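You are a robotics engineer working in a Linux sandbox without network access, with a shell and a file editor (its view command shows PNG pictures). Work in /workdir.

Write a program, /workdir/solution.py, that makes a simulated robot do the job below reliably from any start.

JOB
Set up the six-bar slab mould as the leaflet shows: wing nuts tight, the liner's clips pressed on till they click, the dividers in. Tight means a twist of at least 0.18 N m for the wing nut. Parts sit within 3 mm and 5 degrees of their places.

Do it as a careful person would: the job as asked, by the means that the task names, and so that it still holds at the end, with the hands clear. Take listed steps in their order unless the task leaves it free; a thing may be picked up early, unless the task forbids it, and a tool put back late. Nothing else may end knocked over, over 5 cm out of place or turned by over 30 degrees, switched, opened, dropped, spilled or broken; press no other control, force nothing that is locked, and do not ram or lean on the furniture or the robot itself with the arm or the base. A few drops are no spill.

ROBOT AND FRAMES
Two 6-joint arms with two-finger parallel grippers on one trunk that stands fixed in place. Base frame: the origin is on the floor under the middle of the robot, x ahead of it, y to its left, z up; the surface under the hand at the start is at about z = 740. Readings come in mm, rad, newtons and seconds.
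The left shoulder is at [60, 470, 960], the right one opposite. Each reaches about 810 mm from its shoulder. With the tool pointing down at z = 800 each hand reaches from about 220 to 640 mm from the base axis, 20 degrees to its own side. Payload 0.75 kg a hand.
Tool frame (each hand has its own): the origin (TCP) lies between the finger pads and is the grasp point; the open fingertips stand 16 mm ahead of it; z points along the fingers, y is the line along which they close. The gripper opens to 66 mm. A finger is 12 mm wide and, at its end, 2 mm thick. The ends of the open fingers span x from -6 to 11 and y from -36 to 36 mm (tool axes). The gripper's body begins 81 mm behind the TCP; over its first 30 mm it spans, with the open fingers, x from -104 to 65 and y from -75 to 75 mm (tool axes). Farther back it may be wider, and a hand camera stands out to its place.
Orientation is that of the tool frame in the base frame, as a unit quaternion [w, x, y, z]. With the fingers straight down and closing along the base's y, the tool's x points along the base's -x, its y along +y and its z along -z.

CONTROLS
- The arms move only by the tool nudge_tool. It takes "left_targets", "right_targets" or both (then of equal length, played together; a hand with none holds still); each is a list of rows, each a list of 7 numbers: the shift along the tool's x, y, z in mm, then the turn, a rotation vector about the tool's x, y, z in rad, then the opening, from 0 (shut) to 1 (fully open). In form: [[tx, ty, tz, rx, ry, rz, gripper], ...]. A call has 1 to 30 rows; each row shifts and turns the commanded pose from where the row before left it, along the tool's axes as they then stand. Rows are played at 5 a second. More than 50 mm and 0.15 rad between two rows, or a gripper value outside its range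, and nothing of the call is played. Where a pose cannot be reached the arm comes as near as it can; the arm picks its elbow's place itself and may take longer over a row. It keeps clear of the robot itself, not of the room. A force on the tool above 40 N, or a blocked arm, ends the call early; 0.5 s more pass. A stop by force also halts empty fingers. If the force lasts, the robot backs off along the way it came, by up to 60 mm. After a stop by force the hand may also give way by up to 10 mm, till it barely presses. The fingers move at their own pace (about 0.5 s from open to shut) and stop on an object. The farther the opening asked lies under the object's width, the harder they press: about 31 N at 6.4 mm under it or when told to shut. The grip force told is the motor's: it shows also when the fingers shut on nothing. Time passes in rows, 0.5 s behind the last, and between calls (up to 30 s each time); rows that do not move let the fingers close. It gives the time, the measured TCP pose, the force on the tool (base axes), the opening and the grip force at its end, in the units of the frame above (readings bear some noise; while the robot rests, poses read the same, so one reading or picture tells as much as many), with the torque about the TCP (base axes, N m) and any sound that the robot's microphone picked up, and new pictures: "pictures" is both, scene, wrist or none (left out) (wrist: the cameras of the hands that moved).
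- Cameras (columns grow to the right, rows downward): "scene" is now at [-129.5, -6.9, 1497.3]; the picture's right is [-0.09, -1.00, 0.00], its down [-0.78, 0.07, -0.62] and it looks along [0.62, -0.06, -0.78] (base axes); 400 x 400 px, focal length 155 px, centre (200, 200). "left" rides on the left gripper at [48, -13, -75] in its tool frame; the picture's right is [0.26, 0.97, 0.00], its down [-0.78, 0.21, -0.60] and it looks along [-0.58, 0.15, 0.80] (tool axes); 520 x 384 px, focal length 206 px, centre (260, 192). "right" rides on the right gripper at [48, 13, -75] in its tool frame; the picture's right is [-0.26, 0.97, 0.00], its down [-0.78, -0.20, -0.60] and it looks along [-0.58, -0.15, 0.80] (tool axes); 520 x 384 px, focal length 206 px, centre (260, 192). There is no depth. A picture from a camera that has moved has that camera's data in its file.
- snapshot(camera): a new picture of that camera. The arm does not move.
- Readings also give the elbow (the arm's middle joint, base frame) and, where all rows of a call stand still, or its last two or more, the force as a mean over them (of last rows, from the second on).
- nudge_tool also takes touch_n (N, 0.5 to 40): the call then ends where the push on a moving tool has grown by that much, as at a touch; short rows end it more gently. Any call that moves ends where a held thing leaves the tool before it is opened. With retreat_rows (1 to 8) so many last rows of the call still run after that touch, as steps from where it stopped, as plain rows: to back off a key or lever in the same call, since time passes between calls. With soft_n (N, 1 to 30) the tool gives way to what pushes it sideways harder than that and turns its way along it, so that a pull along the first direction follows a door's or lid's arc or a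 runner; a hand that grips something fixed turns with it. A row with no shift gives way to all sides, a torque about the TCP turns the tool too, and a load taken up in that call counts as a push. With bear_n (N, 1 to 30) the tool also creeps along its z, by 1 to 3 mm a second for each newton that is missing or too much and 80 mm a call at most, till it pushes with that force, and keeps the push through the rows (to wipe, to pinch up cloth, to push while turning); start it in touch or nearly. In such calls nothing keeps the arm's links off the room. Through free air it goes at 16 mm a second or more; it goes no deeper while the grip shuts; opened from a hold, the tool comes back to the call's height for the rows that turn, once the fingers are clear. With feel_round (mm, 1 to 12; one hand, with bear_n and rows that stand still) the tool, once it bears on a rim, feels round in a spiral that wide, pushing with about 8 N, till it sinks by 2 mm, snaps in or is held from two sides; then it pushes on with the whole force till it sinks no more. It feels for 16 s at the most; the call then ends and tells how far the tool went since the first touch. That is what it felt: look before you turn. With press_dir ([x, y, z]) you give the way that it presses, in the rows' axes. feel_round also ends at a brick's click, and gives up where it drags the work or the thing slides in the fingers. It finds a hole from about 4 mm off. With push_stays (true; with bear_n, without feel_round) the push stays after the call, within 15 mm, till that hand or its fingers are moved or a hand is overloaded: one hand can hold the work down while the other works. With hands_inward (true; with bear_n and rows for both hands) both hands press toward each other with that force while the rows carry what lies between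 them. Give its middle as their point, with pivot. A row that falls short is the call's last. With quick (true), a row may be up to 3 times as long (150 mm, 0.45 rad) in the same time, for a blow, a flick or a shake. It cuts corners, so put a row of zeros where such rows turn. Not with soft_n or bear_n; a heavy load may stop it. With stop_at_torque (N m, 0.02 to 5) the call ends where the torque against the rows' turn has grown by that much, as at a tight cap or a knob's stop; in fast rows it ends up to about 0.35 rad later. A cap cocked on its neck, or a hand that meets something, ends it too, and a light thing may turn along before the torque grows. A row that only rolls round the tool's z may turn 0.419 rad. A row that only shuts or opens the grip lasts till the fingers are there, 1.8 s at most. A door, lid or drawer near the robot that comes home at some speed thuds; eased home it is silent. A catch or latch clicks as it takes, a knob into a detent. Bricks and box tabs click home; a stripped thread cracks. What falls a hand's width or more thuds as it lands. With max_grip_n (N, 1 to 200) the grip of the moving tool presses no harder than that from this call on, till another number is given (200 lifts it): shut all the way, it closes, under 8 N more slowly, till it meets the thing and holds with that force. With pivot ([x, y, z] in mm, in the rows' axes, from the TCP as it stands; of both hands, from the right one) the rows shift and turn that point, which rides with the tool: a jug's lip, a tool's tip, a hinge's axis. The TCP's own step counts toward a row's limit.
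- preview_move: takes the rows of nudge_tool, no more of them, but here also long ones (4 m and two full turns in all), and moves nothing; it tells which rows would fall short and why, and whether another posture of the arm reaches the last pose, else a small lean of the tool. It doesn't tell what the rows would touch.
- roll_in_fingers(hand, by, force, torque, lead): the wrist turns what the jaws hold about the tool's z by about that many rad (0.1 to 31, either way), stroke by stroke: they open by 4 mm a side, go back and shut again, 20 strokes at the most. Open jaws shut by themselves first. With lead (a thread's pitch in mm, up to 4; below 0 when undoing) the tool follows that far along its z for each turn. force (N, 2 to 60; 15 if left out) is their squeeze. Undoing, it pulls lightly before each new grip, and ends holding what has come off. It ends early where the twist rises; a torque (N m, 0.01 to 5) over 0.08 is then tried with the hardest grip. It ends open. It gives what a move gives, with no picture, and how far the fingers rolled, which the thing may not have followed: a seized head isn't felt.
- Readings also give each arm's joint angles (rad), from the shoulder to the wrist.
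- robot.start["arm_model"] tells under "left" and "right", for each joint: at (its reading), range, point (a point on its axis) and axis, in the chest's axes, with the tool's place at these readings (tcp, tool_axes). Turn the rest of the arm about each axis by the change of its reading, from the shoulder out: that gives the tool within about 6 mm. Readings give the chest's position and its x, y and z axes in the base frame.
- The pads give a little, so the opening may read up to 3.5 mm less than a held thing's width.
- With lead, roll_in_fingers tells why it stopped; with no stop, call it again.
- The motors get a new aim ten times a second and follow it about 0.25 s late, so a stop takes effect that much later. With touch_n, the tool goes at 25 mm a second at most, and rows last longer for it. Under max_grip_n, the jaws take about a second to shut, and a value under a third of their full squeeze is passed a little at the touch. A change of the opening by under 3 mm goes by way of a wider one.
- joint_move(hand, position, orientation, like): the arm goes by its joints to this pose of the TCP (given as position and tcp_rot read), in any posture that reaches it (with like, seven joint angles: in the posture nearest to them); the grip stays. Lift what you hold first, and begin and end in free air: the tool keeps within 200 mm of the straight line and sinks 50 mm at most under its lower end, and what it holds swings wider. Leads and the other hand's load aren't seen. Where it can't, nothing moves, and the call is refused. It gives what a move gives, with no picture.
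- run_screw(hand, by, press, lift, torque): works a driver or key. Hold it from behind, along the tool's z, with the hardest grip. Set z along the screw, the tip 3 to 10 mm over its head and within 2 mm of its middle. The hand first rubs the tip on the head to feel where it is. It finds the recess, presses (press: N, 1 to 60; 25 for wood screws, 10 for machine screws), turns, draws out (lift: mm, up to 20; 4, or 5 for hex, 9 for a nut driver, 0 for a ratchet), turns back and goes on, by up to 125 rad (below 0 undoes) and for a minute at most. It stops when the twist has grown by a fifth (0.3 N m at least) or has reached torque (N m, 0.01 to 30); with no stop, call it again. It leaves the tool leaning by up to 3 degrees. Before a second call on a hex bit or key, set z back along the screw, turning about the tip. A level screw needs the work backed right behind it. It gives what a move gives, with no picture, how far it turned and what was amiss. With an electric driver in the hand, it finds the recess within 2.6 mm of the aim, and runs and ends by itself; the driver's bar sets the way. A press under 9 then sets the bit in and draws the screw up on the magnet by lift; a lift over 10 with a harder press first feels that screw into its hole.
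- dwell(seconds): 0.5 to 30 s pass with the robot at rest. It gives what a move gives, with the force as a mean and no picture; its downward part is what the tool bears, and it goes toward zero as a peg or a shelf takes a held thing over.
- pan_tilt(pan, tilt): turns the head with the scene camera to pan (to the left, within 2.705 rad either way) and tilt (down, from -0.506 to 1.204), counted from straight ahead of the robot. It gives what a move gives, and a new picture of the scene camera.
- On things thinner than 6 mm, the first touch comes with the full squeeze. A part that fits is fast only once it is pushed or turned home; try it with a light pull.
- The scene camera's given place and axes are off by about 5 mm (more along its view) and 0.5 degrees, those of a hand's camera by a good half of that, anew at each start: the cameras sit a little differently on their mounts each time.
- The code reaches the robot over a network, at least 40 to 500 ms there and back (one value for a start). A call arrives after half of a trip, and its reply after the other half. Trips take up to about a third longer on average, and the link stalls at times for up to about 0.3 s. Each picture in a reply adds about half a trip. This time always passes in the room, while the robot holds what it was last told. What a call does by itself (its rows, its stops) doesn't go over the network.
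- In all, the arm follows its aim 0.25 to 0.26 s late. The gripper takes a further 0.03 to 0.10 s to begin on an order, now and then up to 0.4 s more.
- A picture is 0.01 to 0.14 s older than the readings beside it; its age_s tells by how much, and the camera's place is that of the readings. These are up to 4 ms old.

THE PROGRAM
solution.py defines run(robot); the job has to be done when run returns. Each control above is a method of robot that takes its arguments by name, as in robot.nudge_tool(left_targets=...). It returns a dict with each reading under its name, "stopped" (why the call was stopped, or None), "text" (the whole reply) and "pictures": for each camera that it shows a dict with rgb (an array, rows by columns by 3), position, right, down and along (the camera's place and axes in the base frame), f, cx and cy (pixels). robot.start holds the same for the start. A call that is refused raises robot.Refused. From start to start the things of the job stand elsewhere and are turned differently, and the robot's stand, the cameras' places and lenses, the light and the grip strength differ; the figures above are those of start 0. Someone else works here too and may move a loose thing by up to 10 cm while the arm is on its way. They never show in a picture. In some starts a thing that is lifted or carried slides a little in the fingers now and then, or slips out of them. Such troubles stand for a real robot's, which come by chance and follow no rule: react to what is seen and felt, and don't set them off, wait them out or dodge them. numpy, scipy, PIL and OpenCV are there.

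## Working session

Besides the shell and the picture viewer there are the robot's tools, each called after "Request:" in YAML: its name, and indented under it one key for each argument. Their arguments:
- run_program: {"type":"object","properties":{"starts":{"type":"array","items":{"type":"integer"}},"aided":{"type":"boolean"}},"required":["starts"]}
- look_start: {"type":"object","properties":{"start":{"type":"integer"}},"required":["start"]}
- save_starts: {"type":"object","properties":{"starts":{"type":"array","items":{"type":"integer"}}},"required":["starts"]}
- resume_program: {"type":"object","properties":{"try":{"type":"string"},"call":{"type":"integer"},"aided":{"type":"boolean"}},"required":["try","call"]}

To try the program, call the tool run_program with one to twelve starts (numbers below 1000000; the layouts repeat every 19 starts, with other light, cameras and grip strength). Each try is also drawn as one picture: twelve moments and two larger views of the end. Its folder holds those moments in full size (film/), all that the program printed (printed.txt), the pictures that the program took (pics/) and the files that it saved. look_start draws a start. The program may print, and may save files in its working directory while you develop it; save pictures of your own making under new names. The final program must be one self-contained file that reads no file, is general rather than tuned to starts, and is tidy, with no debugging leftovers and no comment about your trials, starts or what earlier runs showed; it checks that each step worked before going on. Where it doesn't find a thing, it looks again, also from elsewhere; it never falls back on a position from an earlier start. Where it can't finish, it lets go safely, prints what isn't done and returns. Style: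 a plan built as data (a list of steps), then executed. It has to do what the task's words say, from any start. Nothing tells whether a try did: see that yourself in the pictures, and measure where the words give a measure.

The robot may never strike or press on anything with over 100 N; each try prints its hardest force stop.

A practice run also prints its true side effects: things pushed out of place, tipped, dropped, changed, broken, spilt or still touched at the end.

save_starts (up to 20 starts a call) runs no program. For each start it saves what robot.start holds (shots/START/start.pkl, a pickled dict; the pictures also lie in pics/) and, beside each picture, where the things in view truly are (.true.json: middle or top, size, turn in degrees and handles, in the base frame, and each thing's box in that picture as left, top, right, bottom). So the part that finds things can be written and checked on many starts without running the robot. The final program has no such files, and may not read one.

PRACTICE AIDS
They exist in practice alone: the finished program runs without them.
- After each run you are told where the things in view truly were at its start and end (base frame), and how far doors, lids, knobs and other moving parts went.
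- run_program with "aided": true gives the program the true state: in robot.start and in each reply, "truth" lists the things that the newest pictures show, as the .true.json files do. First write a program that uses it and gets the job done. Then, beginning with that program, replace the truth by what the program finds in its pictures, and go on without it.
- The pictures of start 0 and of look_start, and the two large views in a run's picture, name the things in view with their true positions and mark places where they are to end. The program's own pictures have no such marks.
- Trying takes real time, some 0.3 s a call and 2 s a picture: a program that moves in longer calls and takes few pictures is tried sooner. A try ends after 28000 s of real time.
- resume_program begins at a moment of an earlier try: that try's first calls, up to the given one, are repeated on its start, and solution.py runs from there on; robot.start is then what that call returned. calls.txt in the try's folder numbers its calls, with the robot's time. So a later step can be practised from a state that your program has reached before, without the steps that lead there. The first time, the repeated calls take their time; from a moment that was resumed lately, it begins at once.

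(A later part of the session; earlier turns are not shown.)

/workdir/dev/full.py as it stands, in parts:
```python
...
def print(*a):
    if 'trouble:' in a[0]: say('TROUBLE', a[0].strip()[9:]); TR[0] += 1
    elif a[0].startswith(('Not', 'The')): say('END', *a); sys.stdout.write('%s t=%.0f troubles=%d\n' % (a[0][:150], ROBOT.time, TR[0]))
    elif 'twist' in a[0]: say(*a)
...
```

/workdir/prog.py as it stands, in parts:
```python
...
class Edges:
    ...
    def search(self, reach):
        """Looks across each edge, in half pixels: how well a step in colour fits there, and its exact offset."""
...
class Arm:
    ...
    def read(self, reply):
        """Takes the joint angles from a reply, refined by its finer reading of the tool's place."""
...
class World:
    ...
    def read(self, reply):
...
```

```bash
cd /workdir; for s in 229 231 228 238; do echo "=== $s"; python3 - <<EOF
import re
L=open('runs/059_start$s/log.txt').read().split('\n')
on=False
for i,l in enumerate(L):
    if l.startswith(('STEP','TROUBLE')) or 'twist on' in l or '!!' in l and 'torque' not in l: print(l[:200])
    if ' stroke ' in l and 'freely' not in l: last=i
    if ' signs [(' in l:
        # print previous stroke, turns and lag
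        j=i
        while ' stroke ' not in L[j]: j-=1
        print(L[j][:150]); print('      twists',[re.search(r'turn \d+ \[ *(\S+) +(\S+) +([-\d.]+)',x).group(3)+'/'+x.split(']')[3].split()[0] for x in L[j:i] if '] turn ' in x]); 
        print('      ',L[i-1].split('] ')[1][:40], l.split('] ',1)[1][:100], [x.split('(array')[-1][-18:] for x in L[j:i] if '] nut ' in x][-1:])
EOF
done
```

```text
=== 229
STEP find the parts [0 0s cpu 1 mem 110]
STEP put on the far long wall [28 78s cpu 27 mem 416]
STEP start the far left wing nut [63 174s cpu 41 mem 416]
STEP tighten the far left wing nut [81 220s cpu 49 mem 416]
  [302 713s] stroke left -0.1 gently 52 12.6 True 11.3 lean 46.2 50 [2.3 1.1 0.4] (array([116., 129.,  86.]), -44.0, 0)
      twists ['0.28/11.3', '0.07/11.3', '0.02/50.3']
       lag 46.2 of 50.0 signs [(0, 1)] firmly False ['  86.]), -49.0, 0)']
  [309 732s] stroke left -0.1 firmly 0 2.6 True 2.0 lean 42.1 25 [-0.5 -0.7 0.9] (array([115., 129.,  86.]), -49.0, 0)
      twists ['0.26/4.7', '0.19/4.7', '0.03/50.3']
       lag 20.9 of 25.0 signs [(0, 1), (4, 3)] firmly False ['  86.]), -54.0, 0)']
  [316 748s] stroke left -0.1 firmly 0 2.6 True 2.3 lean 45.9 20 [-0.9 0.6 0.7] (array([115., 129.,  86.]), -54.0, 0)
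      twists ['0.32/4.3', '0.16/4.3', '0.03/49.9']
       lag 18.4 of 20.0 signs [(0, 1), (4, 3), (6, 3)] firmly False ['  86.]), -56.0, 0)']
  [323 762s] stroke left -0.1 firmly 0 2.6 True 2.3 lean 46.0 20 [-0.7 0.4 -0.5] (array([116., 128.,  86.]), -56.0, 0)
      twists ['0.32/4.7', '0.26/4.7', '-0.03/49.9']
       lag 18.2 of 20.0 signs [(0, 1), (4, 3), (6, 3), (8, 3)] firmly True ['  86.]), -58.0, 0)']
         it is down, and the twist on it has read 0.26 N m
STEP start the far right wing nut [330 778s cpu 79 mem 416]
STEP tighten the far right wing nut [360 851s cpu 89 mem 416]
  [514 1223s] stroke right -0.0 gently 54 12.6 True 11.3 lean 42.0 50 [ 1.4 -0.3 0.4] (array([ 118., -127.,   86.]), -179.0, 1)
      twists ['-0.12/11.3', '0.39/11.3', '-0.07/50.3']
       lag 47.1 of 50.0 signs [(0, 1)] firmly False ['  86.]), 176.0, 0)']
  [522 1242s] stroke right -0.0 firmly 0 2.6 True 2.0 lean 45.9 25 [0.5 0.7 0. ] (array([ 115., -127.,   86.]), 176.0, 0)
      twists ['0.21/5.9', '0.17/5.9', '0.03/49.5']
       lag 25.7 of 25.0 signs [(0, 1), (-1, 3)] firmly False ['  86.]), 175.0, 0)']
  [529 1257s] stroke right -0.0 firmly 0 2.6 True 2.3 lean 46.0 25 [0.9 0.6 1.2] (array([ 116., -127.,   86.]), 175.0, 0)
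      twists ['0.23/5.5', '0.11/5.5', '0.03/50.3']
       lag 23.8 of 25.0 signs [(0, 1), (-1, 3), (1, 3)] firmly False ['  86.]), 175.0, 0)']
  [536 1273s] stroke right -0.0 firmly 0 2.6 True 2.0 lean 41.9 20 [ 0.1 -0.2 0.8] (array([ 117., -127.,   86.]), 175.0, 0)
      twists ['0.3/4.7', '0.17/4.7', '-0.05/50.3']
       lag 19.7 of 20.0 signs [(0, 1), (-1, 3), (1, 3), (1, 3)] firmly True ['  86.]), 174.0, 0)']
         it is down, and the twist on it has read 0.45 N m
=== 231
STEP find the parts [0 0s cpu 1 mem 111]
STEP put on the far long wall [28 72s cpu 27 mem 416]
TROUBLE the fingers do not get round the long wall
STEP put on the far long wall [37 119s cpu 34 mem 416]
STEP start the far left wing nut [64 158s cpu 41 mem 416]
STEP tighten the far left wing nut [82 198s cpu 48 mem 416]
  [269 589s] stroke left 0.2 gently 2 12.6 True 11.2 lean 45.9 80 [2.3 0.7 0.1] (array([116., 126.,  86.]), -152.0, 0)
      twists ['-0.14/11.2', '0.28/11.4', '0.33/11.4', '0.38/11.4', '0.54/11.4', '0.02/50.4']
       lag 0.0 of 75.0 signs [(0, 3)] firmly False ['  86.]), 136.0, 0)']
  [280 610s] stroke left -0.0 firmly 0 2.6 True 2.1 lean 35.9 25 [-0.8 0. -1. ] (array([116., 127.,  86.]), 136.0, 0)
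      twists ['0.16/3.9', '0.39/4.4', '0.39/4.9', '-0.01/49.9']
       lag 22.4 of 25.0 signs [(0, 3), (3, 3)] firmly False ['  86.]), 135.0, 0)']
  [289 626s] stroke left -0.0 firmly 0 2.6 True 2.1 lean 45.9 25 [ 2.4 -0.5 -1.1] (array([116., 127.,  86.]), 135.0, 0)
      twists ['0.16/3.4', '0.35/3.9', '0.36/4.7', '0.36/5.5', '-0.08/50.4']
       lag 23.2 of 25.0 signs [(0, 3), (3, 3), (4, 3)] firmly True ['  86.]), 133.0, 0)']
         it is down, and the twist on it has read 0.54 N m
STEP start the far right wing nut [299 642s cpu 75 mem 416]
STEP tighten the far right wing nut [317 680s cpu 80 mem 416]
  [515 1105s] stroke right -0.0 gently 57 12.6 True 11.7 lean 36.1 50 [ 1. -0.3 -0.2] (array([ 116., -129.,   86.]), -174.0, 0)
      twists ['-0.03/11.2', '0.55/11.4', '-0.03/50.4']
       lag 48.4 of 50.0 signs [(0, 3)] firmly False [' 86.]), -176.0, 0)']
  [523 1121s] stroke right -0.0 firmly 0 2.6 True 2.1 lean 36.0 25 [0.8 0.2 2.7] (array([ 115., -129.,   86.]), -176.0, 0)
      twists ['0.32/4.7', '0.08/4.7', '0.02/49.7']
       lag 25.0 of 25.0 signs [(0, 3), (0, 3)] firmly False [' 86.]), -176.0, 0)']
  [530 1134s] stroke right -0.0 firmly 0 2.6 True 2.1 lean 41.8 25 [ 0.3 0.2 -1.5] (array([ 115., -129.,   86.]), -177.0, 0)
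      twists ['0.09/3.4', '0.35/3.9', '0.39/4.4', '0.36/5.2', '-0.05/50.2']
       lag 23.8 of 25.0 signs [(0, 3), (0, 3), (1, 3)] firmly True [' 86.]), -178.0, 0)']
         it is down, and the twist on it has read 0.55 N m
=== 228
STEP find the parts [0 0s cpu 1 mem 111]
STEP put on the far long wall [28 79s cpu 27 mem 416]
STEP start the far left wing nut [60 160s cpu 39 mem 416]
STEP tighten the far left wing nut [78 203s cpu 46 mem 416]
  [270 638s] stroke left 0.0 gently 52 12.6 True 11.3 lean 46.2 50 [ 2.7 -2. 0.5] (array([121., 127.,  86.]), 125.0, 4)
      twists ['0.27/11.2', '0.03/11.2', '-0.03/50.2']
       lag 45.0 of 50.0 signs [(0, 1)] firmly False ['  86.]), 116.0, 2)']
  [277 656s] stroke left 0.0 firmly 0 2.6 True 2.0 lean 46.0 20 [ 2.4 -0.9 1.6] (array([116., 127.,  86.]), 116.0, 2)
      twists ['0.33/4.4', '0.2/4.4', '0.04/50.0']
       lag 19.3 of 20.0 signs [(0, 1), (1, 3)] firmly False ['  86.]), 115.0, 2)']
  [284 670s] stroke left 0.0 firmly 0 2.6 True 2.0 lean 42.0 20 [-0.5 -0.2 -0.1] (array([117., 127.,  86.]), 115.0, 2)
      twists ['0.34/4.2', '0.15/4.2', '-0.03/49.4']
       lag 19.3 of 20.0 signs [(0, 1), (1, 3), (1, 3)] firmly False ['  86.]), 113.0, 2)']
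  [291 686s] stroke left 0.0 firmly 0 2.6 True 2.2 lean 46.2 20 [ 0.1 -0. 0.2] (array([116., 127.,  86.]), 113.0, 2)
      twists ['0.35/4.3', '0.14/4.3', '-0.01/50.4']
       lag 18.5 of 20.0 signs [(0, 1), (1, 3), (1, 3), (3, 3)] firmly True ['  86.]), 112.0, 2)']
         it is down, and the twist on it has read 0.29 N m
STEP start the far right wing nut [298 701s cpu 77 mem 416]
STEP tighten the far right wing nut [328 772s cpu 86 mem 416]
         it is down, and the twist on it has read 0.71 N m
=== 238
STEP find the parts [0 0s cpu 1 mem 111]
STEP put on the far long wall [28 80s cpu 28 mem 413]
STEP start the far left wing nut [68 190s cpu 42 mem 413]
STEP tighten the far left wing nut [84 234s cpu 51 mem 413]
  [172 447s] stroke left 3.3 freely 0 35 False 33.1 lean 41.6 65 [-2. 0.1 0. ] (array([115., 128.,  89.]), -99.0, 0)
      twists ['0.13/11.3', '0.08/50.3']
       lag 71.8 of 65.0 signs [(0, 3)] firmly False ['  89.]), -99.0, 0)']
  [178 462s] stroke left 3.4 firmly 0 35 False 33.5 lean 29.7 25 [-1.9 -0.4 -0.2] (array([115., 128.,  89.]), -99.0, 0)
      twists ['0.09/33.5', '0.03/50.3']
       lag 0.0 of 25.0 signs [(0, 3)] gently False [' 89.]), -124.0, 0)']
  [183 471s] stroke left 3.3 gently 0 35 False 33.5 lean 29.9 25 [-0.6 -0.2 0.7] (array([115., 128.,  89.]), -124.0, 0)
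      twists ['0.07/33.5', '0.0/50.3']
       lag 0.0 of 25.0 signs [(0, 3)] gently False [' 89.]), -149.0, 0)']
  [283 704s] stroke left -0.0 gently 54 12.6 True 12.1 lean 42.1 50 [ 1.6 -0.6 0.9] (array([116., 127.,  86.]), 129.0, 0)
      twists ['0.01/11.3', '0.38/11.3', '-0.07/50.3']
       lag 47.9 of 50.0 signs [(0, 1)] firmly False ['  86.]), 128.0, 0)']
  [291 723s] stroke left -0.0 firmly 0 2.6 True 2.0 lean 46.2 25 [ 1.1 -0.2 0.4] (array([116., 127.,  86.]), 128.0, 0)
      twists ['0.3/5.9', '0.14/5.9', '0.03/50.3']
       lag 24.8 of 25.0 signs [(0, 1), (0, 3)] firmly False ['  86.]), 127.0, 0)']
  [298 738s] stroke left -0.0 firmly 0 2.6 True 2.0 lean 42.0 25 [-1. -0.1 -0.8] (array([116., 127.,  86.]), 127.0, 0)
      twists ['0.32/5.9', '0.25/5.9', '-0.04/50.3']
       lag 24.1 of 25.0 signs [(0, 1), (0, 3), (1, 3)] firmly False ['  86.]), 126.0, 0)']
  [305 754s] stroke left -0.0 firmly 0 2.6 True 2.0 lean 45.9 25 [ 0.6 0.1 -0.1] (array([116., 127.,  86.]), 126.0, 0)
      twists ['0.31/5.5', '0.22/5.5', '-0.03/49.9']
       lag 24.4 of 25.0 signs [(0, 1), (0, 3), (1, 3), (2, 3)] firmly True ['  86.]), 125.0, 0)']
         it is down, and the twist on it has read 0.43 N m
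STEP start the far right wing nut [312 770s cpu 81 mem 413]
STEP tighten the far right wing nut [343 850s cpu 93 mem 413]
  [542 1308s] stroke right 0.0 gently 52 12.6 True 11.3 lean 45.8 50 [0.6 1.2 1.9] (array([ 121., -127.,   86.]), -163.0, 3)
      twists ['0.03/11.3', '0.3/11.3', '0.02/50.3']
       lag 47.9 of 50.0 signs [(0, 1)] firmly False [' 86.]), -169.0, 2)']
  [550 1327s] stroke right 0.0 firmly 0 2.6 True 2.3 lean 45.8 25 [-0.9 0.2 -0.7] (array([ 119., -127.,   86.]), -169.0, 2)
      twists ['0.33/5.5', '0.28/5.5', '-0.02/49.9']
       lag 24.0 of 25.0 signs [(0, 1), (1, 3)] firmly False [' 86.]), -170.0, 0)']
  [557 1342s] stroke right 0.0 firmly 0 2.6 True 2.0 lean 45.9 25 [0. 0.5 0.3] (array([ 116., -128.,   86.]), -171.0, 0)
      twists ['0.29/5.5', '0.1/5.5', '-0.01/49.9']
       lag 24.3 of 25.0 signs [(0, 1), (1, 3), (2, 3)] firmly False [' 86.]), -172.0, 0)']
  [564 1357s] stroke right 0.0 firmly 0 2.6 True 2.0 lean 46.0 20 [-0.5 0.1 0.3] (array([ 116., -128.,   86.]), -172.0, 0)
      twists ['0.32/4.7', '0.04/4.7', '-0.01/49.9']
       lag 18.6 of 20.0 signs [(0, 1), (1, 3), (2, 3), (3, 3)] firmly True [' 86.]), -173.0, 0)']
         it is down, and the twist on it has read 0.34 N m
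```

```bash
cd /workdir; cat > sg.py <<'EOF'
import re,sys
for s in sys.argv[1:]:
    print('===',s)
    L=open('runs/%s/log.txt'%s).read().split('\n')
    for i,l in enumerate(L):
        if l.startswith(('STEP ti','TROUBLE')) or 'twist on' in l or 'PROBE' in l or '!!' in l and 'torque' not in l: print(l[:200])
        if ' signs [(' in l:
            j=i
            while ' stroke ' not in L[j]: j-=1
            print(L[j][:150]); print('      twists',[re.search(r'turn \d+ \[ *(\S+) +(\S+) +([-\d.]+)',x).group(3)+'/'+x.split(']')[3].split()[0] for x in L[j:i] if '] turn ' in x]); 
            print('      ',L[i-1].split('] ')[1][:40], l.split('] ',1)[1][:100], [x.split('(array')[-1][-18:] for x in L[j:i] if '] nut ' in x][-1:])
EOF
python3 sg.py 059_start197 059_start192
```

```text
=== 059_start197
STEP tighten the near left wing nut [70 182s cpu 51 mem 410]
  [142 360s] stroke left 0.1 gently 52 12.6 True 11.4 lean 46.2 45 [ 0.6 0.3 -1.4] (array([-35., 129.,  86.]), 19.0, 0)
      twists ['0.35/11.0', '0.06/11.0', '-0.06/50.2']
       lag 47.4 of 45.0 signs [(0, 1)] firmly False [',  86.]), 19.0, 0)']
  [149 378s] stroke left 0.1 firmly 0 2.6 True 1.9 lean 46.2 25 [ 1.8 -0.4 -2.3] (array([-35., 129.,  86.]), 19.0, 0)
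      twists ['0.2/3.0', '0.38/3.4', '0.3/4.2', '0.35/4.6', '0.03/49.8']
       lag 18.2 of 25.0 signs [(0, 1), (7, 3)] firmly False [',  86.]), 12.0, 0)']
  [159 394s] stroke left 0.1 firmly 0 2.6 True 1.9 lean 45.9 25 [-0.5 -0.3 -0.7] (array([-35., 129.,  86.]), 12.0, 0)
      twists ['0.11/2.7', '0.44/3.0', '0.41/3.8', '0.48/4.6', '0.36/5.3', '-0.04/50.2']
       lag 22.2 of 25.0 signs [(0, 1), (7, 3), (10, 3)] firmly False ['.,  86.]), 9.0, 0)']
  [170 412s] stroke left 0.1 firmly 0 2.6 True 1.9 lean 46.0 25 [ 0.5 0.2 -0.8] (array([-34., 129.,  86.]), 9.0, 0)
      twists ['0.05/3.0', '0.42/3.4', '0.27/4.2', '0.34/4.6', '0.04/49.8']
       lag 23.6 of 25.0 signs [(0, 1), (7, 3), (10, 3), (11, 3)] firmly True ['.,  86.]), 8.0, 0)']
         it is down, and the twist on it has read 0.48 N m
PROBE 0 twist -0.08 w 11.0 lean 0 8.0 -90.0
PROBE 5 twist 0.23 w 11.0 lean 0 8.0 -90.0
PROBE 10 twist 0.22 w 11.4 lean 0 8.0 -90.0
PROBE 15 twist 0.25 w 11.8 lean 0 8.0 -90.0
PROBE 20 twist 0.18 w 11.8 lean 0 8.0 -90.0
PROBE 25 twist 0.14 w 11.8 lean 0 8.0 -90.0
PROBE 30 twist 0.08 w 11.8 lean 0 8.0 -90.0
PROBE 35 twist 0.03 w 11.8 lean 0 8.0 -90.0
PROBE 40 twist -0.02 w 11.4 lean 0 8.0 -90.0
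PROBE 45 twist 0.06 w 11.0 lean 0 8.0 -90.0
PROBE 50 twist 0.37 w 11.0 lean 0 8.0 -90.0
PROBE 55 twist 0.47 w 11.8 lean 0 7.0 -90.0
PROBE 60 twist 0.54 w 12.5 lean 0 6.0 -90.0
PROBE 65 twist 0.6 w 12.9 lean 0 3.0 -90.0
PROBE 70 twist 0.62 w 12.9 lean 0 -1.0 -90.0
PROBE 75 twist 0.74 w 12.9 lean 0 -6.0 -90.0
TROUBLE the wing nut is not where it was
STEP tighten the near right wing nut [263 572s cpu 86 mem 410]
  [352 780s] stroke right 0.0 gently 52 12.6 True 11.0 lean 45.9 45 [-1.5 0.5 0.9] (array([ -35., -129.,   86.]), -84.0, 0)
      twists ['-0.12/0.0', '0.12/0.0', '0.13/0.0', '0.04/50.5']
       lag 47.7 of 45.0 signs [(0, 1)] firmly False ['  86.]), -84.0, 0)']
  [361 799s] stroke right 0.0 firmly 0 2.6 True 1.9 lean 46.3 25 [-2. -0.9 -0.1] (array([ -33., -128.,   86.]), -84.0, 0)
      twists ['0.35/3.4', '0.14/3.4', '0.04/49.4']
       lag 24.6 of 25.0 signs [(0, 1), (0, 3)] firmly False ['  86.]), -85.0, 0)']
  [368 814s] stroke right 0.0 firmly 0 2.6 True 1.9 lean 46.2 25 [ 1. -0.4 -1.5] (array([ -33., -128.,   86.]), -85.0, 0)
      twists ['0.09/3.0', '0.4/3.4', '0.34/4.2', '0.34/4.9', '0.02/50.5']
       lag 21.8 of 25.0 signs [(0, 1), (0, 3), (4, 3)] firmly False ['  86.]), -88.0, 0)']
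  [378 832s] stroke right 0.0 firmly 0 2.6 True 1.9 lean 46.0 25 [-1.2 0.2 -1.6] (array([ -35., -128.,   86.]), -88.0, 0)
      twists ['0.0/3.0', '0.33/3.4', '0.34/4.2', '0.02/50.2']
       lag 24.5 of 25.0 signs [(0, 1), (0, 3), (4, 3), (4, 3)] firmly True ['  86.]), -89.0, 0)']
         it is down, and the twist on it has read 0.49 N m
PROBE 0 twist -0.21 w 11.0 lean 0 -88.0 -90.0
PROBE 5 twist 0.2 w 11.0 lean 0 -88.0 -90.0
PROBE 10 twist 0.24 w 11.0 lean 0 -88.0 -90.0
PROBE 15 twist 0.22 w 11.4 lean 0 -88.0 -90.0
PROBE 20 twist 0.12 w 11.4 lean 1 -88.0 -90.0
PROBE 25 twist 0.22 w 11.0 lean 1 -88.0 -90.0
PROBE 30 twist 0.12 w 10.6 lean 1 -88.0 -90.0
PROBE 35 twist 0.17 w 10.6 lean 1 -88.0 -90.0
PROBE 40 twist 0.31 w 10.6 lean 1 -88.0 -90.0
PROBE 45 twist 0.48 w 10.6 lean 1 -91.0 -90.0
PROBE 50 twist 0.58 w 10.6 lean 1 -95.0 -90.0
PROBE 55 twist 0.64 w 11.0 lean 1 -100.0 -90.0
PROBE 60 twist 0.76 w 11.0 lean 1 -104.0 -90.0
=== 059_start192
STEP tighten the near left wing nut [74 193s cpu 67 mem 412]
  [146 375s] stroke left 0.1 gently 54 12.6 True 11.2 lean 42.2 45 [ 2.6 -0.9 -0.9] (array([-34., 128.,  86.]), -98.0, 0)
      twists ['0.12/11.2', '-0.03/50.4']
       lag 40.4 of 45.0 signs [(0, 1)] firmly False [' 86.]), -105.0, 0)']
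  [152 390s] stroke left 0.1 firmly 0 2.6 True 2.1 lean 46.1 25 [-0.3 -0.3 -2.9] (array([-34., 128.,  86.]), -104.0, 0)
      twists ['-0.02/2.3', '0.5/2.5', '-0.05/49.8']
       lag 0.0 of 25.0 signs [(0, 1)] gently False [' 86.]), -123.0, 0)']
  [159 402s] stroke left 0.0 gently 54 12.6 True 11.0 lean 42.0 45 [-0.9 0. 0. ] (array([-33., 129.,  86.]), -123.0, 0)
      twists ['-0.09/10.4', '0.45/10.6', '0.52/10.6', '0.05/49.8']
       lag 42.2 of 45.0 signs [(0, 1), (28, 3)] gently True [' 86.]), -132.0, 0)']
         it is down, and the twist on it has read 0.52 N m
PROBE 0 twist -0.06 w 11.2 lean 10 -132.0 -90.0
PROBE 5 twist 0.15 w 11.2 lean 10 -132.0 -90.0
PROBE 10 twist 0.23 w 11.2 lean 10 -132.0 -90.0
PROBE 15 twist 0.26 w 11.6 lean 10 -132.0 -90.0
PROBE 20 twist 0.21 w 11.8 lean 10 -132.0 -90.0
PROBE 25 twist 0.17 w 11.8 lean 10 -132.0 -90.0
PROBE 30 twist 0.12 w 11.8 lean 10 -132.0 -90.0
PROBE 35 twist 0.11 w 11.6 lean 10 -132.0 -90.0
PROBE 40 twist 0.01 w 11.4 lean 10 -132.0 -90.0
PROBE 45 twist 0.12 w 11.2 lean 10 -132.0 -90.0
PROBE 50 twist 0.26 w 11.2 lean 10 -132.0 -90.0
PROBE 55 twist 0.46 w 11.6 lean 10 -132.0 -90.0
PROBE 60 twist 0.61 w 11.8 lean 10 -135.0 -90.0
PROBE 65 twist 0.68 w 12.0 lean 10 -140.0 -90.0
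PROBE 70 twist 0.76 w 12.0 lean 10 -145.0 -90.0
STEP tighten the near right wing nut [225 499s cpu 87 mem 412]
  [297 688s] stroke right 0.1 gently 54 12.6 True 11.0 lean 42.2 45 [ 0.4 0.4 -0.1] (array([ -35., -128.,   86.]), 97.0, 0)
      twists ['-0.26/10.4', '0.43/10.6', '-0.05/49.6']
       lag 40.5 of 45.0 signs [(0, 1)] firmly False ['   86.]), 86.0, 0)']
  [305 707s] stroke right 0.1 firmly 0 2.6 True 2.1 lean 42.0 25 [-0.4 -1.1 -0.4] (array([ -33., -129.,   86.]), 86.0, 0)
      twists ['0.04/3.0', '0.42/3.6', '0.34/4.2', '0.01/50.0']
       lag 25.6 of 25.0 signs [(0, 1), (-1, 3)] firmly False ['   86.]), 85.0, 0)']
  [314 721s] stroke right 0.1 firmly 0 2.6 True 2.1 lean 45.9 25 [-0.7 -0.1 -0.7] (array([ -35., -129.,   86.]), 85.0, 0)
      twists ['0.12/2.9', '0.41/3.4', '0.26/4.2', '0.0/49.8']
       lag 23.0 of 25.0 signs [(0, 1), (-1, 3), (1, 3)] firmly False ['   86.]), 84.0, 0)']
  [323 739s] stroke right 0.1 firmly 0 2.6 True 2.1 lean 42.1 25 [ 0.7 -0.3 0.5] (array([ -34., -129.,   86.]), 84.0, 0)
      twists ['0.09/2.9', '0.36/3.4', '0.29/4.2', '0.36/4.8', '0.03/50.0']
       lag 23.6 of 25.0 signs [(0, 1), (-1, 3), (1, 3), (3, 3)] firmly True ['   86.]), 82.0, 0)']
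         it is down, and the twist on it has read 0.43 N m
PROBE 0 twist 0.0 w 11.2 lean 0 82.0 -90.0
PROBE 5 twist 0.2 w 11.2 lean 0 82.0 -90.0
PROBE 10 twist 0.24 w 11.2 lean 0 82.0 -90.0
PROBE 15 twist 0.23 w 11.6 lean 0 82.0 -90.0
PROBE 20 twist 0.2 w 11.8 lean 0 82.0 -90.0
PROBE 25 twist 0.14 w 11.8 lean 0 82.0 -90.0
PROBE 30 twist 0.1 w 11.8 lean 0 82.0 -90.0
PROBE 35 twist 0.06 w 11.6 lean 0 82.0 -90.0
PROBE 40 twist 0.02 w 11.2 lean 0 82.0 -90.0
PROBE 45 twist 0.13 w 11.2 lean 0 82.0 -90.0
PROBE 50 twist 0.31 w 11.0 lean 0 82.0 -90.0
PROBE 55 twist 0.48 w 11.8 lean 0 81.0 -90.0
PROBE 60 twist 0.5 w 12.3 lean 0 79.0 -90.0
PROBE 65 twist 0.54 w 12.9 lean 0 78.0 -90.0
PROBE 70 twist 0.58 w 12.9 lean 0 73.0 -90.0
PROBE 75 twist 0.65 w 12.9 lean 0 69.0 -90.0
```

```bash
cd /workdir; tail -22 runs/059_start228/log.txt | cut -c1-200; echo; sed -n '/^  \[29[0-9] 6/,/^  \[30[0-9] 7/p' runs/059_start228/log.txt | cut -c1-200 | head -20
```

```text
  [369 872s] turn 8 [0.14, 0.05, 0.09] [-9.4, -5.0, 1.4] 11.2 [ 0.6 1. -1.3]
  [370 874s] turn 2 [0.04, 0.01, -0.07] [6.8, 4.1, -0.8] 50.2 [0. 0. 0.]
  [372 878s] nut [(90.69806780094396, 137, array([ 1.05, -1.2 ,  4.96]), np.float64(-74.51586004344385))] (array([ 113., -129.,   89.]), 105.0, 2)
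  [372 878s] lag 0.0 of 115.0
  [372 878s] signs [] freely False
  [373 882s] stroke right 3.1 freely 40 12.6 True 11.8 lean 20.0 155 [-1.3 0.5 -1.6] (array([ 113., -129.,   89.]), 105.0, 2)
  [374 884s] turn 11 [-0.04, 0.11, 0.1] [-8.2, -5.6, -0.1] 11.2 [ 0.6 0. -2.3]
  [375 886s] turn 2 [0.08, -0.04, 0.02] [-6.8, -3.8, -0.6] 50.2 [0. 0. 0.]
      play 376 right 2 e [ -3.  15. -55.  -1.  23. -14.] w 50.2
  [377 891s] nut [(84.15947371643144, 157, array([ 2.82, -0.71,  3.79]), np.float64(-35.44440842580357))] (array([ 113., -129.,   89.]), -35.0, 2)
  [377 891s] lag 19.9 of 155.0
  [377 891s] signs [] freely False
  [379 896s] stroke right 2.7 freely 0 35 False 31.2 lean 9.4 110 [-3. 2.5 -5.7] (array([ 113., -129.,   89.]), -35.0, 2)
   !! 380 nudge_tool stopped in row 4 (right hand): the torque grew by the amount asked; the commanded pose is now the measured one
      play 380 right 8 e [  -60.  -183.   374.   165.  -337. -1462.] w 31.2 [ 0.52  1.05  0.56 -0.19  1.52  1.43]
  [380 898s] turn 8 [-0.2, -0.03, -0.05] [0.8, 0.6, 0.5] 31.2 [-0.7 -3.5 -5.8]
  [382 900s] turn 1 [0.06, 0.13, 0.22] [10.4, 4.7, -3.5] 31.2 [-0.5 -1.3 -5.6]
  [383 902s] turn 1 [-0.19, 0.7, 0.71] [13.8, 5.3, -2.8] 31.1 [-0.8 -1. -5.6]
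  [384 903s] turn 2 [-0.05, 0.05, -0.01] [0.3, 0.7, -1.0] 50.2 [0. 0. 0.]
  [387 911s] nut [(75.3740068376877, 271, array([ 1.15, -0.43,  2.78]), np.float64(-73.49960216965847))] (array([ 113., -129.,   88.]), -73.0, 2)
         it is down, and the twist on it has read 0.71 N m
END The mould is set up.

  [291 686s] stroke left 0.0 firmly 0 2.6 True 2.2 lean 46.2 20 [ 0.1 -0. 0.2] (array([116., 127.,  86.]), 113.0, 2)
  [292 688s] turn 4 [-0.06, -0.03, 0.35] [-18.4, 9.4, 3.7] 4.3 [-1.9 -1.5 0.1]
  [293 689s] turn 1 [0.08, 0.12, 0.14] [9.9, -5.7, -0.9] 4.3 [-2.1 -1.3 0.1]
  [294 691s] turn 2 [0.05, -0.13, -0.01] [-6.8, 2.6, -1.0] 50.4 [0. 0. 0.]
  [296 694s] nut [(85.24231227744822, 112, array([0.66, 0.34, 0.93]), np.float64(112.09015551914968))] (array([118., 127.,  86.]), 112.0, 2)
  [296 694s] lag 18.5 of 20.0
  [296 694s] signs [(0, 1), (1, 3), (1, 3), (3, 3)] firmly True
  [298 701s] nut [(83.57938531399428, 249, array([ 0.64, -0.43, -0.2 ]), np.float64(112.47350509150098))] (array([118., 127.,  86.]), 112.0, 2)
         it is down, and the twist on it has read 0.29 N m
STEP start the far right wing nut [298 701s cpu 77 mem 416]
  [300 710s] inspect (84.3348432420319, array([-188.,  437.,   -1.]), np.float64(28.0), np.float64(1.0)) (array([-187.,  437.,    0.]), 29.0, 0)
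```

```bash
cd /workdir; grep " stroke " runs/059_start228/log.txt | cut -c1-170 | awk 'NR>0' | tail -42; echo; for r in runs/05[0-8]_start*; do n=$(grep -c " stroke .*, [2-9])$" $r/log.txt 2>/dev/null); t=$(grep -c " stroke " $r/log.txt 2>/dev/null); [ "${t:-0}" -gt 0 ] && echo -n "$(basename $r):$n/$t "; done; grep -n "def truth_of" -A10 dev/harness.py
```

```text
  [118 297s] stroke left 4.9 freely 0 35 False 33.4 lean 46.0 65 [-1.3 1.4 0.7] (array([114., 128.,  90.]), 73.0, 0)
  [123 308s] stroke left 4.7 freely 27 12.6 True 11.8 lean 46.0 90 [ 1.7 -0. 1.3] (array([115., 129.,  90.]), 8.0, 0)
  [129 323s] stroke left 4.5 freely 52 12.6 True 11.2 lean 45.8 45 [ 0.1 1. -0.5] (array([115., 129.,  90.]), -61.0, 0)
  [134 334s] stroke left 4.4 freely 0 35 False 33.4 lean 41.8 70 [-0.9 0.4 0.9] (array([115., 129.,  90.]), -106.0, 0)
  [139 345s] stroke left 4.2 freely 27 12.6 True 11.8 lean 45.8 85 [1.1 1.4 0.6] (array([115., 128.,  90.]), -176.0, 0)
  [145 360s] stroke left 4.0 freely 52 12.6 True 11.2 lean 45.5 45 [-2.1 0.6 0.3] (array([115., 129.,  89.]), 119.0, 0)
  [150 371s] stroke left 3.9 freely 0 35 False 33.4 lean 41.8 70 [-0.6 0.8 1.2] (array([115., 129.,  89.]), 75.0, 0)
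  [155 382s] stroke left 3.7 freely 27 12.6 True 11.8 lean 46.0 85 [2.1 0.4 0.3] (array([115., 128.,  89.]), 5.0, 0)
  [161 397s] stroke left 3.5 freely 52 12.6 True 11.2 lean 46.0 45 [ 0.1 0.1 -0. ] (array([115., 129.,  89.]), -60.0, 0)
  [166 408s] stroke left 3.4 freely 0 35 False 33.4 lean 41.9 70 [-2.5 0.7 -0. ] (array([115., 129.,  89.]), -104.0, 0)
  [171 420s] stroke left 3.2 freely 27 12.6 True 11.8 lean 45.8 85 [-1.1 0. 0.7] (array([115., 129.,  89.]), -174.0, 0)
  [177 435s] stroke left 3.0 freely 52 12.6 True 11.2 lean 46.1 45 [-0.5 0.6 1.6] (array([115., 129.,  88.]), 121.0, 0)
  [182 446s] stroke left 2.9 freely 0 35 False 33.4 lean 41.9 70 [0.1 0.3 0.8] (array([115., 129.,  88.]), 76.0, 0)
  [187 457s] stroke left 2.7 freely 27 12.6 True 11.8 lean 46.3 85 [-0.1 0.3 -0.5] (array([115., 129.,  88.]), 7.0, 0)
  [193 473s] stroke left 2.5 freely 54 12.6 True 11.2 lean 42.0 45 [ 0. 0.8 -1. ] (array([115., 129.,  88.]), -59.0, 0)
  [199 485s] stroke left 2.4 freely 0 35 False 33.4 lean 45.9 75 [-0.4 -0.2 0.3] (array([115., 129.,  88.]), -104.0, 0)
  [204 496s] stroke left 2.2 freely 27 12.6 True 11.8 lean 45.9 90 [ 0.1 -0.7 -0.8] (array([115., 129.,  88.]), -179.0, 0)
  [209 508s] stroke left 2.0 freely 0 35 False 32.9 lean 45.9 90 [-3.1 0.2 1. ] (array([115., 129.,  87.]), 90.0, 0)
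  [214 520s] stroke left 1.7 freely 27 12.6 True 11.8 lean 46.1 90 [-0.2 -0.1 -0.2] (array([115., 129.,  87.]), -1.0, 0)
  [219 531s] stroke left 1.5 freely 0 35 False 33.2 lean 46.0 90 [-1.9 0.1 -0.5] (array([115., 129.,  87.]), -92.0, 0)
  [225 546s] stroke left 1.2 freely 29 12.6 True 11.8 lean 42.0 80 [ 0.8 0.5 -0.1] (array([115., 129.,  87.]), 177.0, 0)
  [231 558s] stroke left 1.0 freely 0 35 False 33.4 lean 46.1 90 [-2.1 0.3 1.4] (array([115., 129.,  86.]), 102.0, 0)
  [236 571s] stroke left 0.7 freely 2 12.6 True 11.2 lean 45.8 75 [0. 1.1 1.8] (array([115., 128.,  86.]), 10.0, 0)
  [241 581s] stroke left 0.5 gently 52 12.6 True 11.2 lean 46.0 50 [ 1.9 -0.5 0.7] (array([119., 128.,  86.]), -55.0, 2)
  [246 592s] stroke left 0.4 gently 0 35 False 33.4 lean 35.7 25 [-1.7 -0.4 -1.2] (array([116., 128.,  86.]), -105.0, 0)
  [254 604s] stroke left 0.3 gently 0 35 False 33.4 lean 35.6 25 [0.1 0.1 0.3] (array([116., 128.,  86.]), -131.0, 0)
  [259 615s] stroke left 0.3 gently 2 12.6 True 36.2 lean 45.8 80 [-0.8 -0.1 0.9] (array([116., 128.,  86.]), -156.0, 0)
  [263 622s] stroke left 0.3 gently 2 12.6 True 11.2 lean 46.0 80 [ 2.2 0.7 -0.2] (array([116., 127.,  86.]), -164.0, 0)
  [270 638s] stroke left 0.0 gently 52 12.6 True 11.3 lean 46.2 50 [ 2.7 -2. 0.5] (array([121., 127.,  86.]), 125.0, 4)
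  [277 656s] stroke left 0.0 firmly 0 2.6 True 2.0 lean 46.0 20 [ 2.4 -0.9 1.6] (array([116., 127.,  86.]), 116.0, 2)
  [284 670s] stroke left 0.0 firmly 0 2.6 True 2.0 lean 42.0 20 [-0.5 -0.2 -0.1] (array([117., 127.,  86.]), 115.0, 2)
  [291 686s] stroke left 0.0 firmly 0 2.6 True 2.2 lean 46.2 20 [ 0.1 -0. 0.2] (array([116., 127.,  86.]), 113.0, 2)
  [330 779s] stroke right 5.8 freely 0 35 False 33.4 lean 20.2 155 [-0.5 1.2 -0.4] (array([ 114., -129.,   92.]), 7.0, 2)
  [335 791s] stroke right 5.4 freely 65 12.6 True 11.2 lean 20.2 115 [0.5 1.8 1. ] (array([ 115., -129.,   91.]), -143.0, 2)
  [340 803s] stroke right 5.1 freely 40 12.6 True 11.8 lean 19.9 155 [-0.1 0.8 -2.3] (array([ 114., -129.,   91.]), 104.0, 2)
  [346 818s] stroke right 4.7 freely 0 35 False 33.4 lean 20.0 110 [-0.6 2.5 -0.6] (array([ 114., -129.,   91.]), -36.0, 2)
  [351 830s] stroke right 4.4 freely 65 12.6 True 11.3 lean 20.0 115 [1.3 1.7 1.3] (array([ 114., -129.,   90.]), -144.0, 2)
  [357 843s] stroke right 4.1 freely 40 12.6 True 11.9 lean 20.1 155 [-0.9 0.5 -3. ] (array([ 113., -129.,   90.]), 104.0, 2)
  [363 858s] stroke right 3.7 freely 0 35 False 33.4 lean 20.1 110 [ 1.3 2.3 -0.6] (array([ 114., -129.,   90.]), -35.0, 2)
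  [368 870s] stroke right 3.4 freely 70 12.6 True 11.2 lean 10.0 115 [-0.8 1.5 -0.6] (array([ 113., -129.,   89.]), -143.0, 2)
  [373 882s] stroke right 3.1 freely 40 12.6 True 11.8 lean 20.0 155 [-1.3 0.5 -1.6] (array([ 113., -129.,   89.]), 105.0, 2)
  [379 896s] stroke right 2.7 freely 0 35 False 31.2 lean 9.4 110 [-3. 2.5 -5.7] (array([ 113., -129.,   89.]), -35.0, 2)

050_start38:0/55 050_start39:0/79 050_start42:0/50 050_start45:0/25 050_start48:0/86 051_start38:0/2 051_start42:0/17 051_start43:0/16 051_start45:0/40 051_start49:0/22 052_start57:0/136 052_start58:0/80 052_start60:0/129 052_start64:0/78 052_start66:0/61 052_start67:0/114 053_start59:0/8 053_start62:0/1 053_start63:0/8 053_start65:0/8 053_start76:0/45 053_start86:6/41 054_start152:0/76 054_start153:0/87 054_start156:0/36 054_start159:0/88 054_start167:0/53 054_start169:0/72 058_start191:0/33 058_start192:0/34 058_start197:0/33 
```

View /workdir/runs/059_start228/film.png

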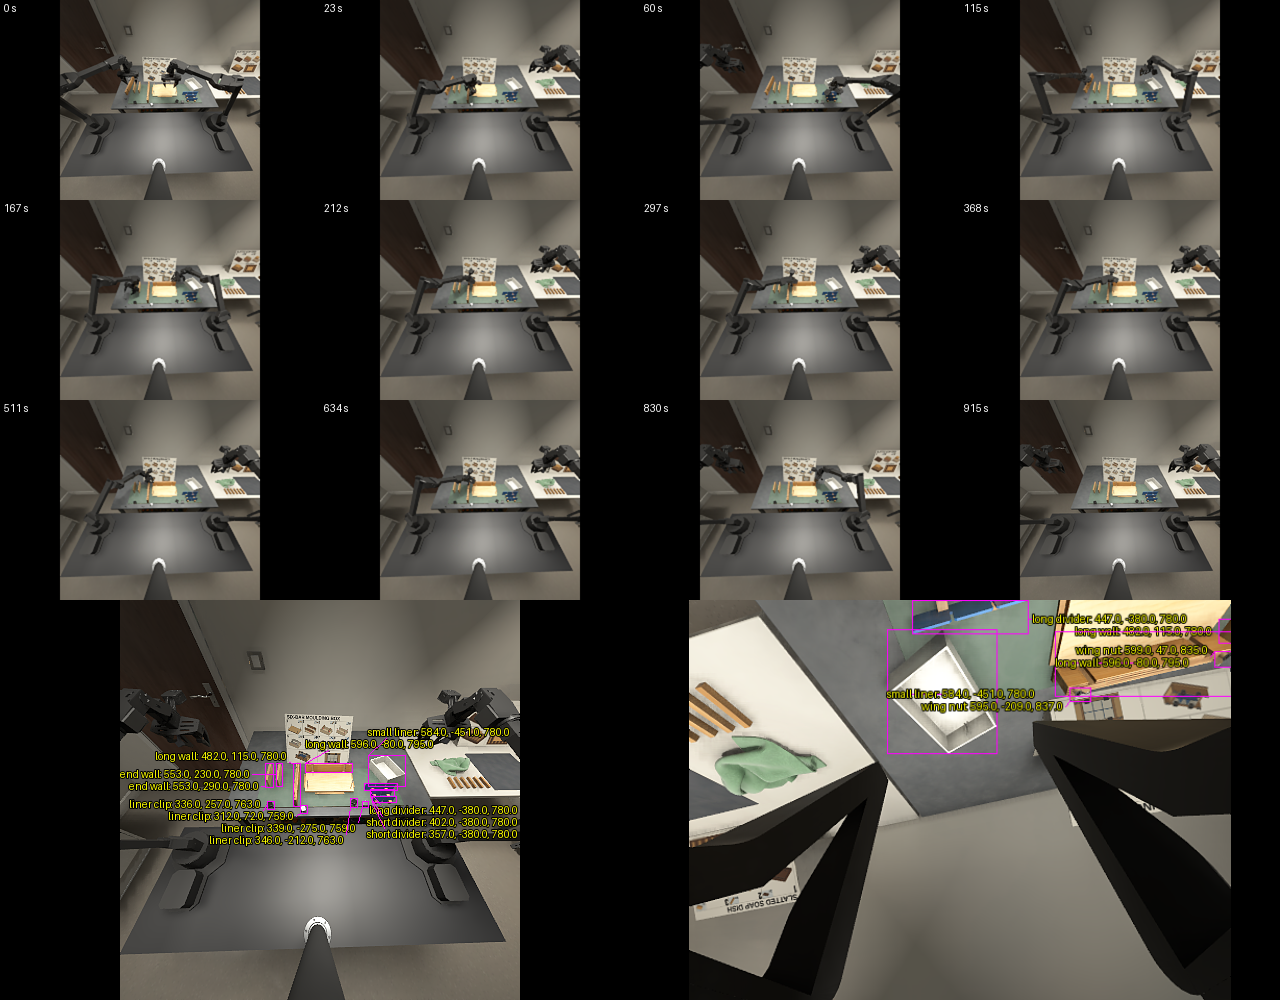

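```bash
cd /workdir; python3 - <<'EOF'
import re,glob
H=[];S=[]
for f in sorted(glob.glob('runs/05[2-9]_start*/log.txt')):
    L=open(f).read().split('\n'); intight=False; last=None; lh=None
    for l in L+['STEP']:
        if l.startswith(('STEP','END')):
            if intight and last: H.append((last,lh,f[5:18]))
            intight=l.startswith('STEP tighten'); last=None
        if 'PROBE' in l and intight and last: H.append((last,lh,f[5:18])); intight=False
        m=re.search(r'\] nut \[\(\S+ \d+, array\(\[(.*?)\]\).*\(array\(\[(.*?)\]\)',l)
        if m: last=(float(m.group(1).split(',')[2]),float(m.group(2).split(',')[2]))
        m=re.search(r' stroke \w+ (\S+) ',l)
        if m: lh=float(m.group(1))
import numpy as np
print(sorted(h[0][0] for h in H if h[0][1]<=86)); print([h for h in H if h[0][1]>86]); print(sorted(h[1] for h in H if h[0][1]<=86))
EOF
```

```text
[-0.2, -0.15, -0.09, 0.09, 0.09, 0.24, 0.29, 1.52, 1.78, 1.81, 1.83, 3.2, 3.39, 3.75, 3.81, 4.15, 4.68]
[((2.78, 88.0), 2.7, '059_start228/')]
[-0.1, 0.0, 0.0, 0.0, 0.0, 0.0, 0.0, -0.0, -0.0, -0.0, -0.0, 0.0, 0.1, 0.1, 0.1, 0.1, 0.1]
```

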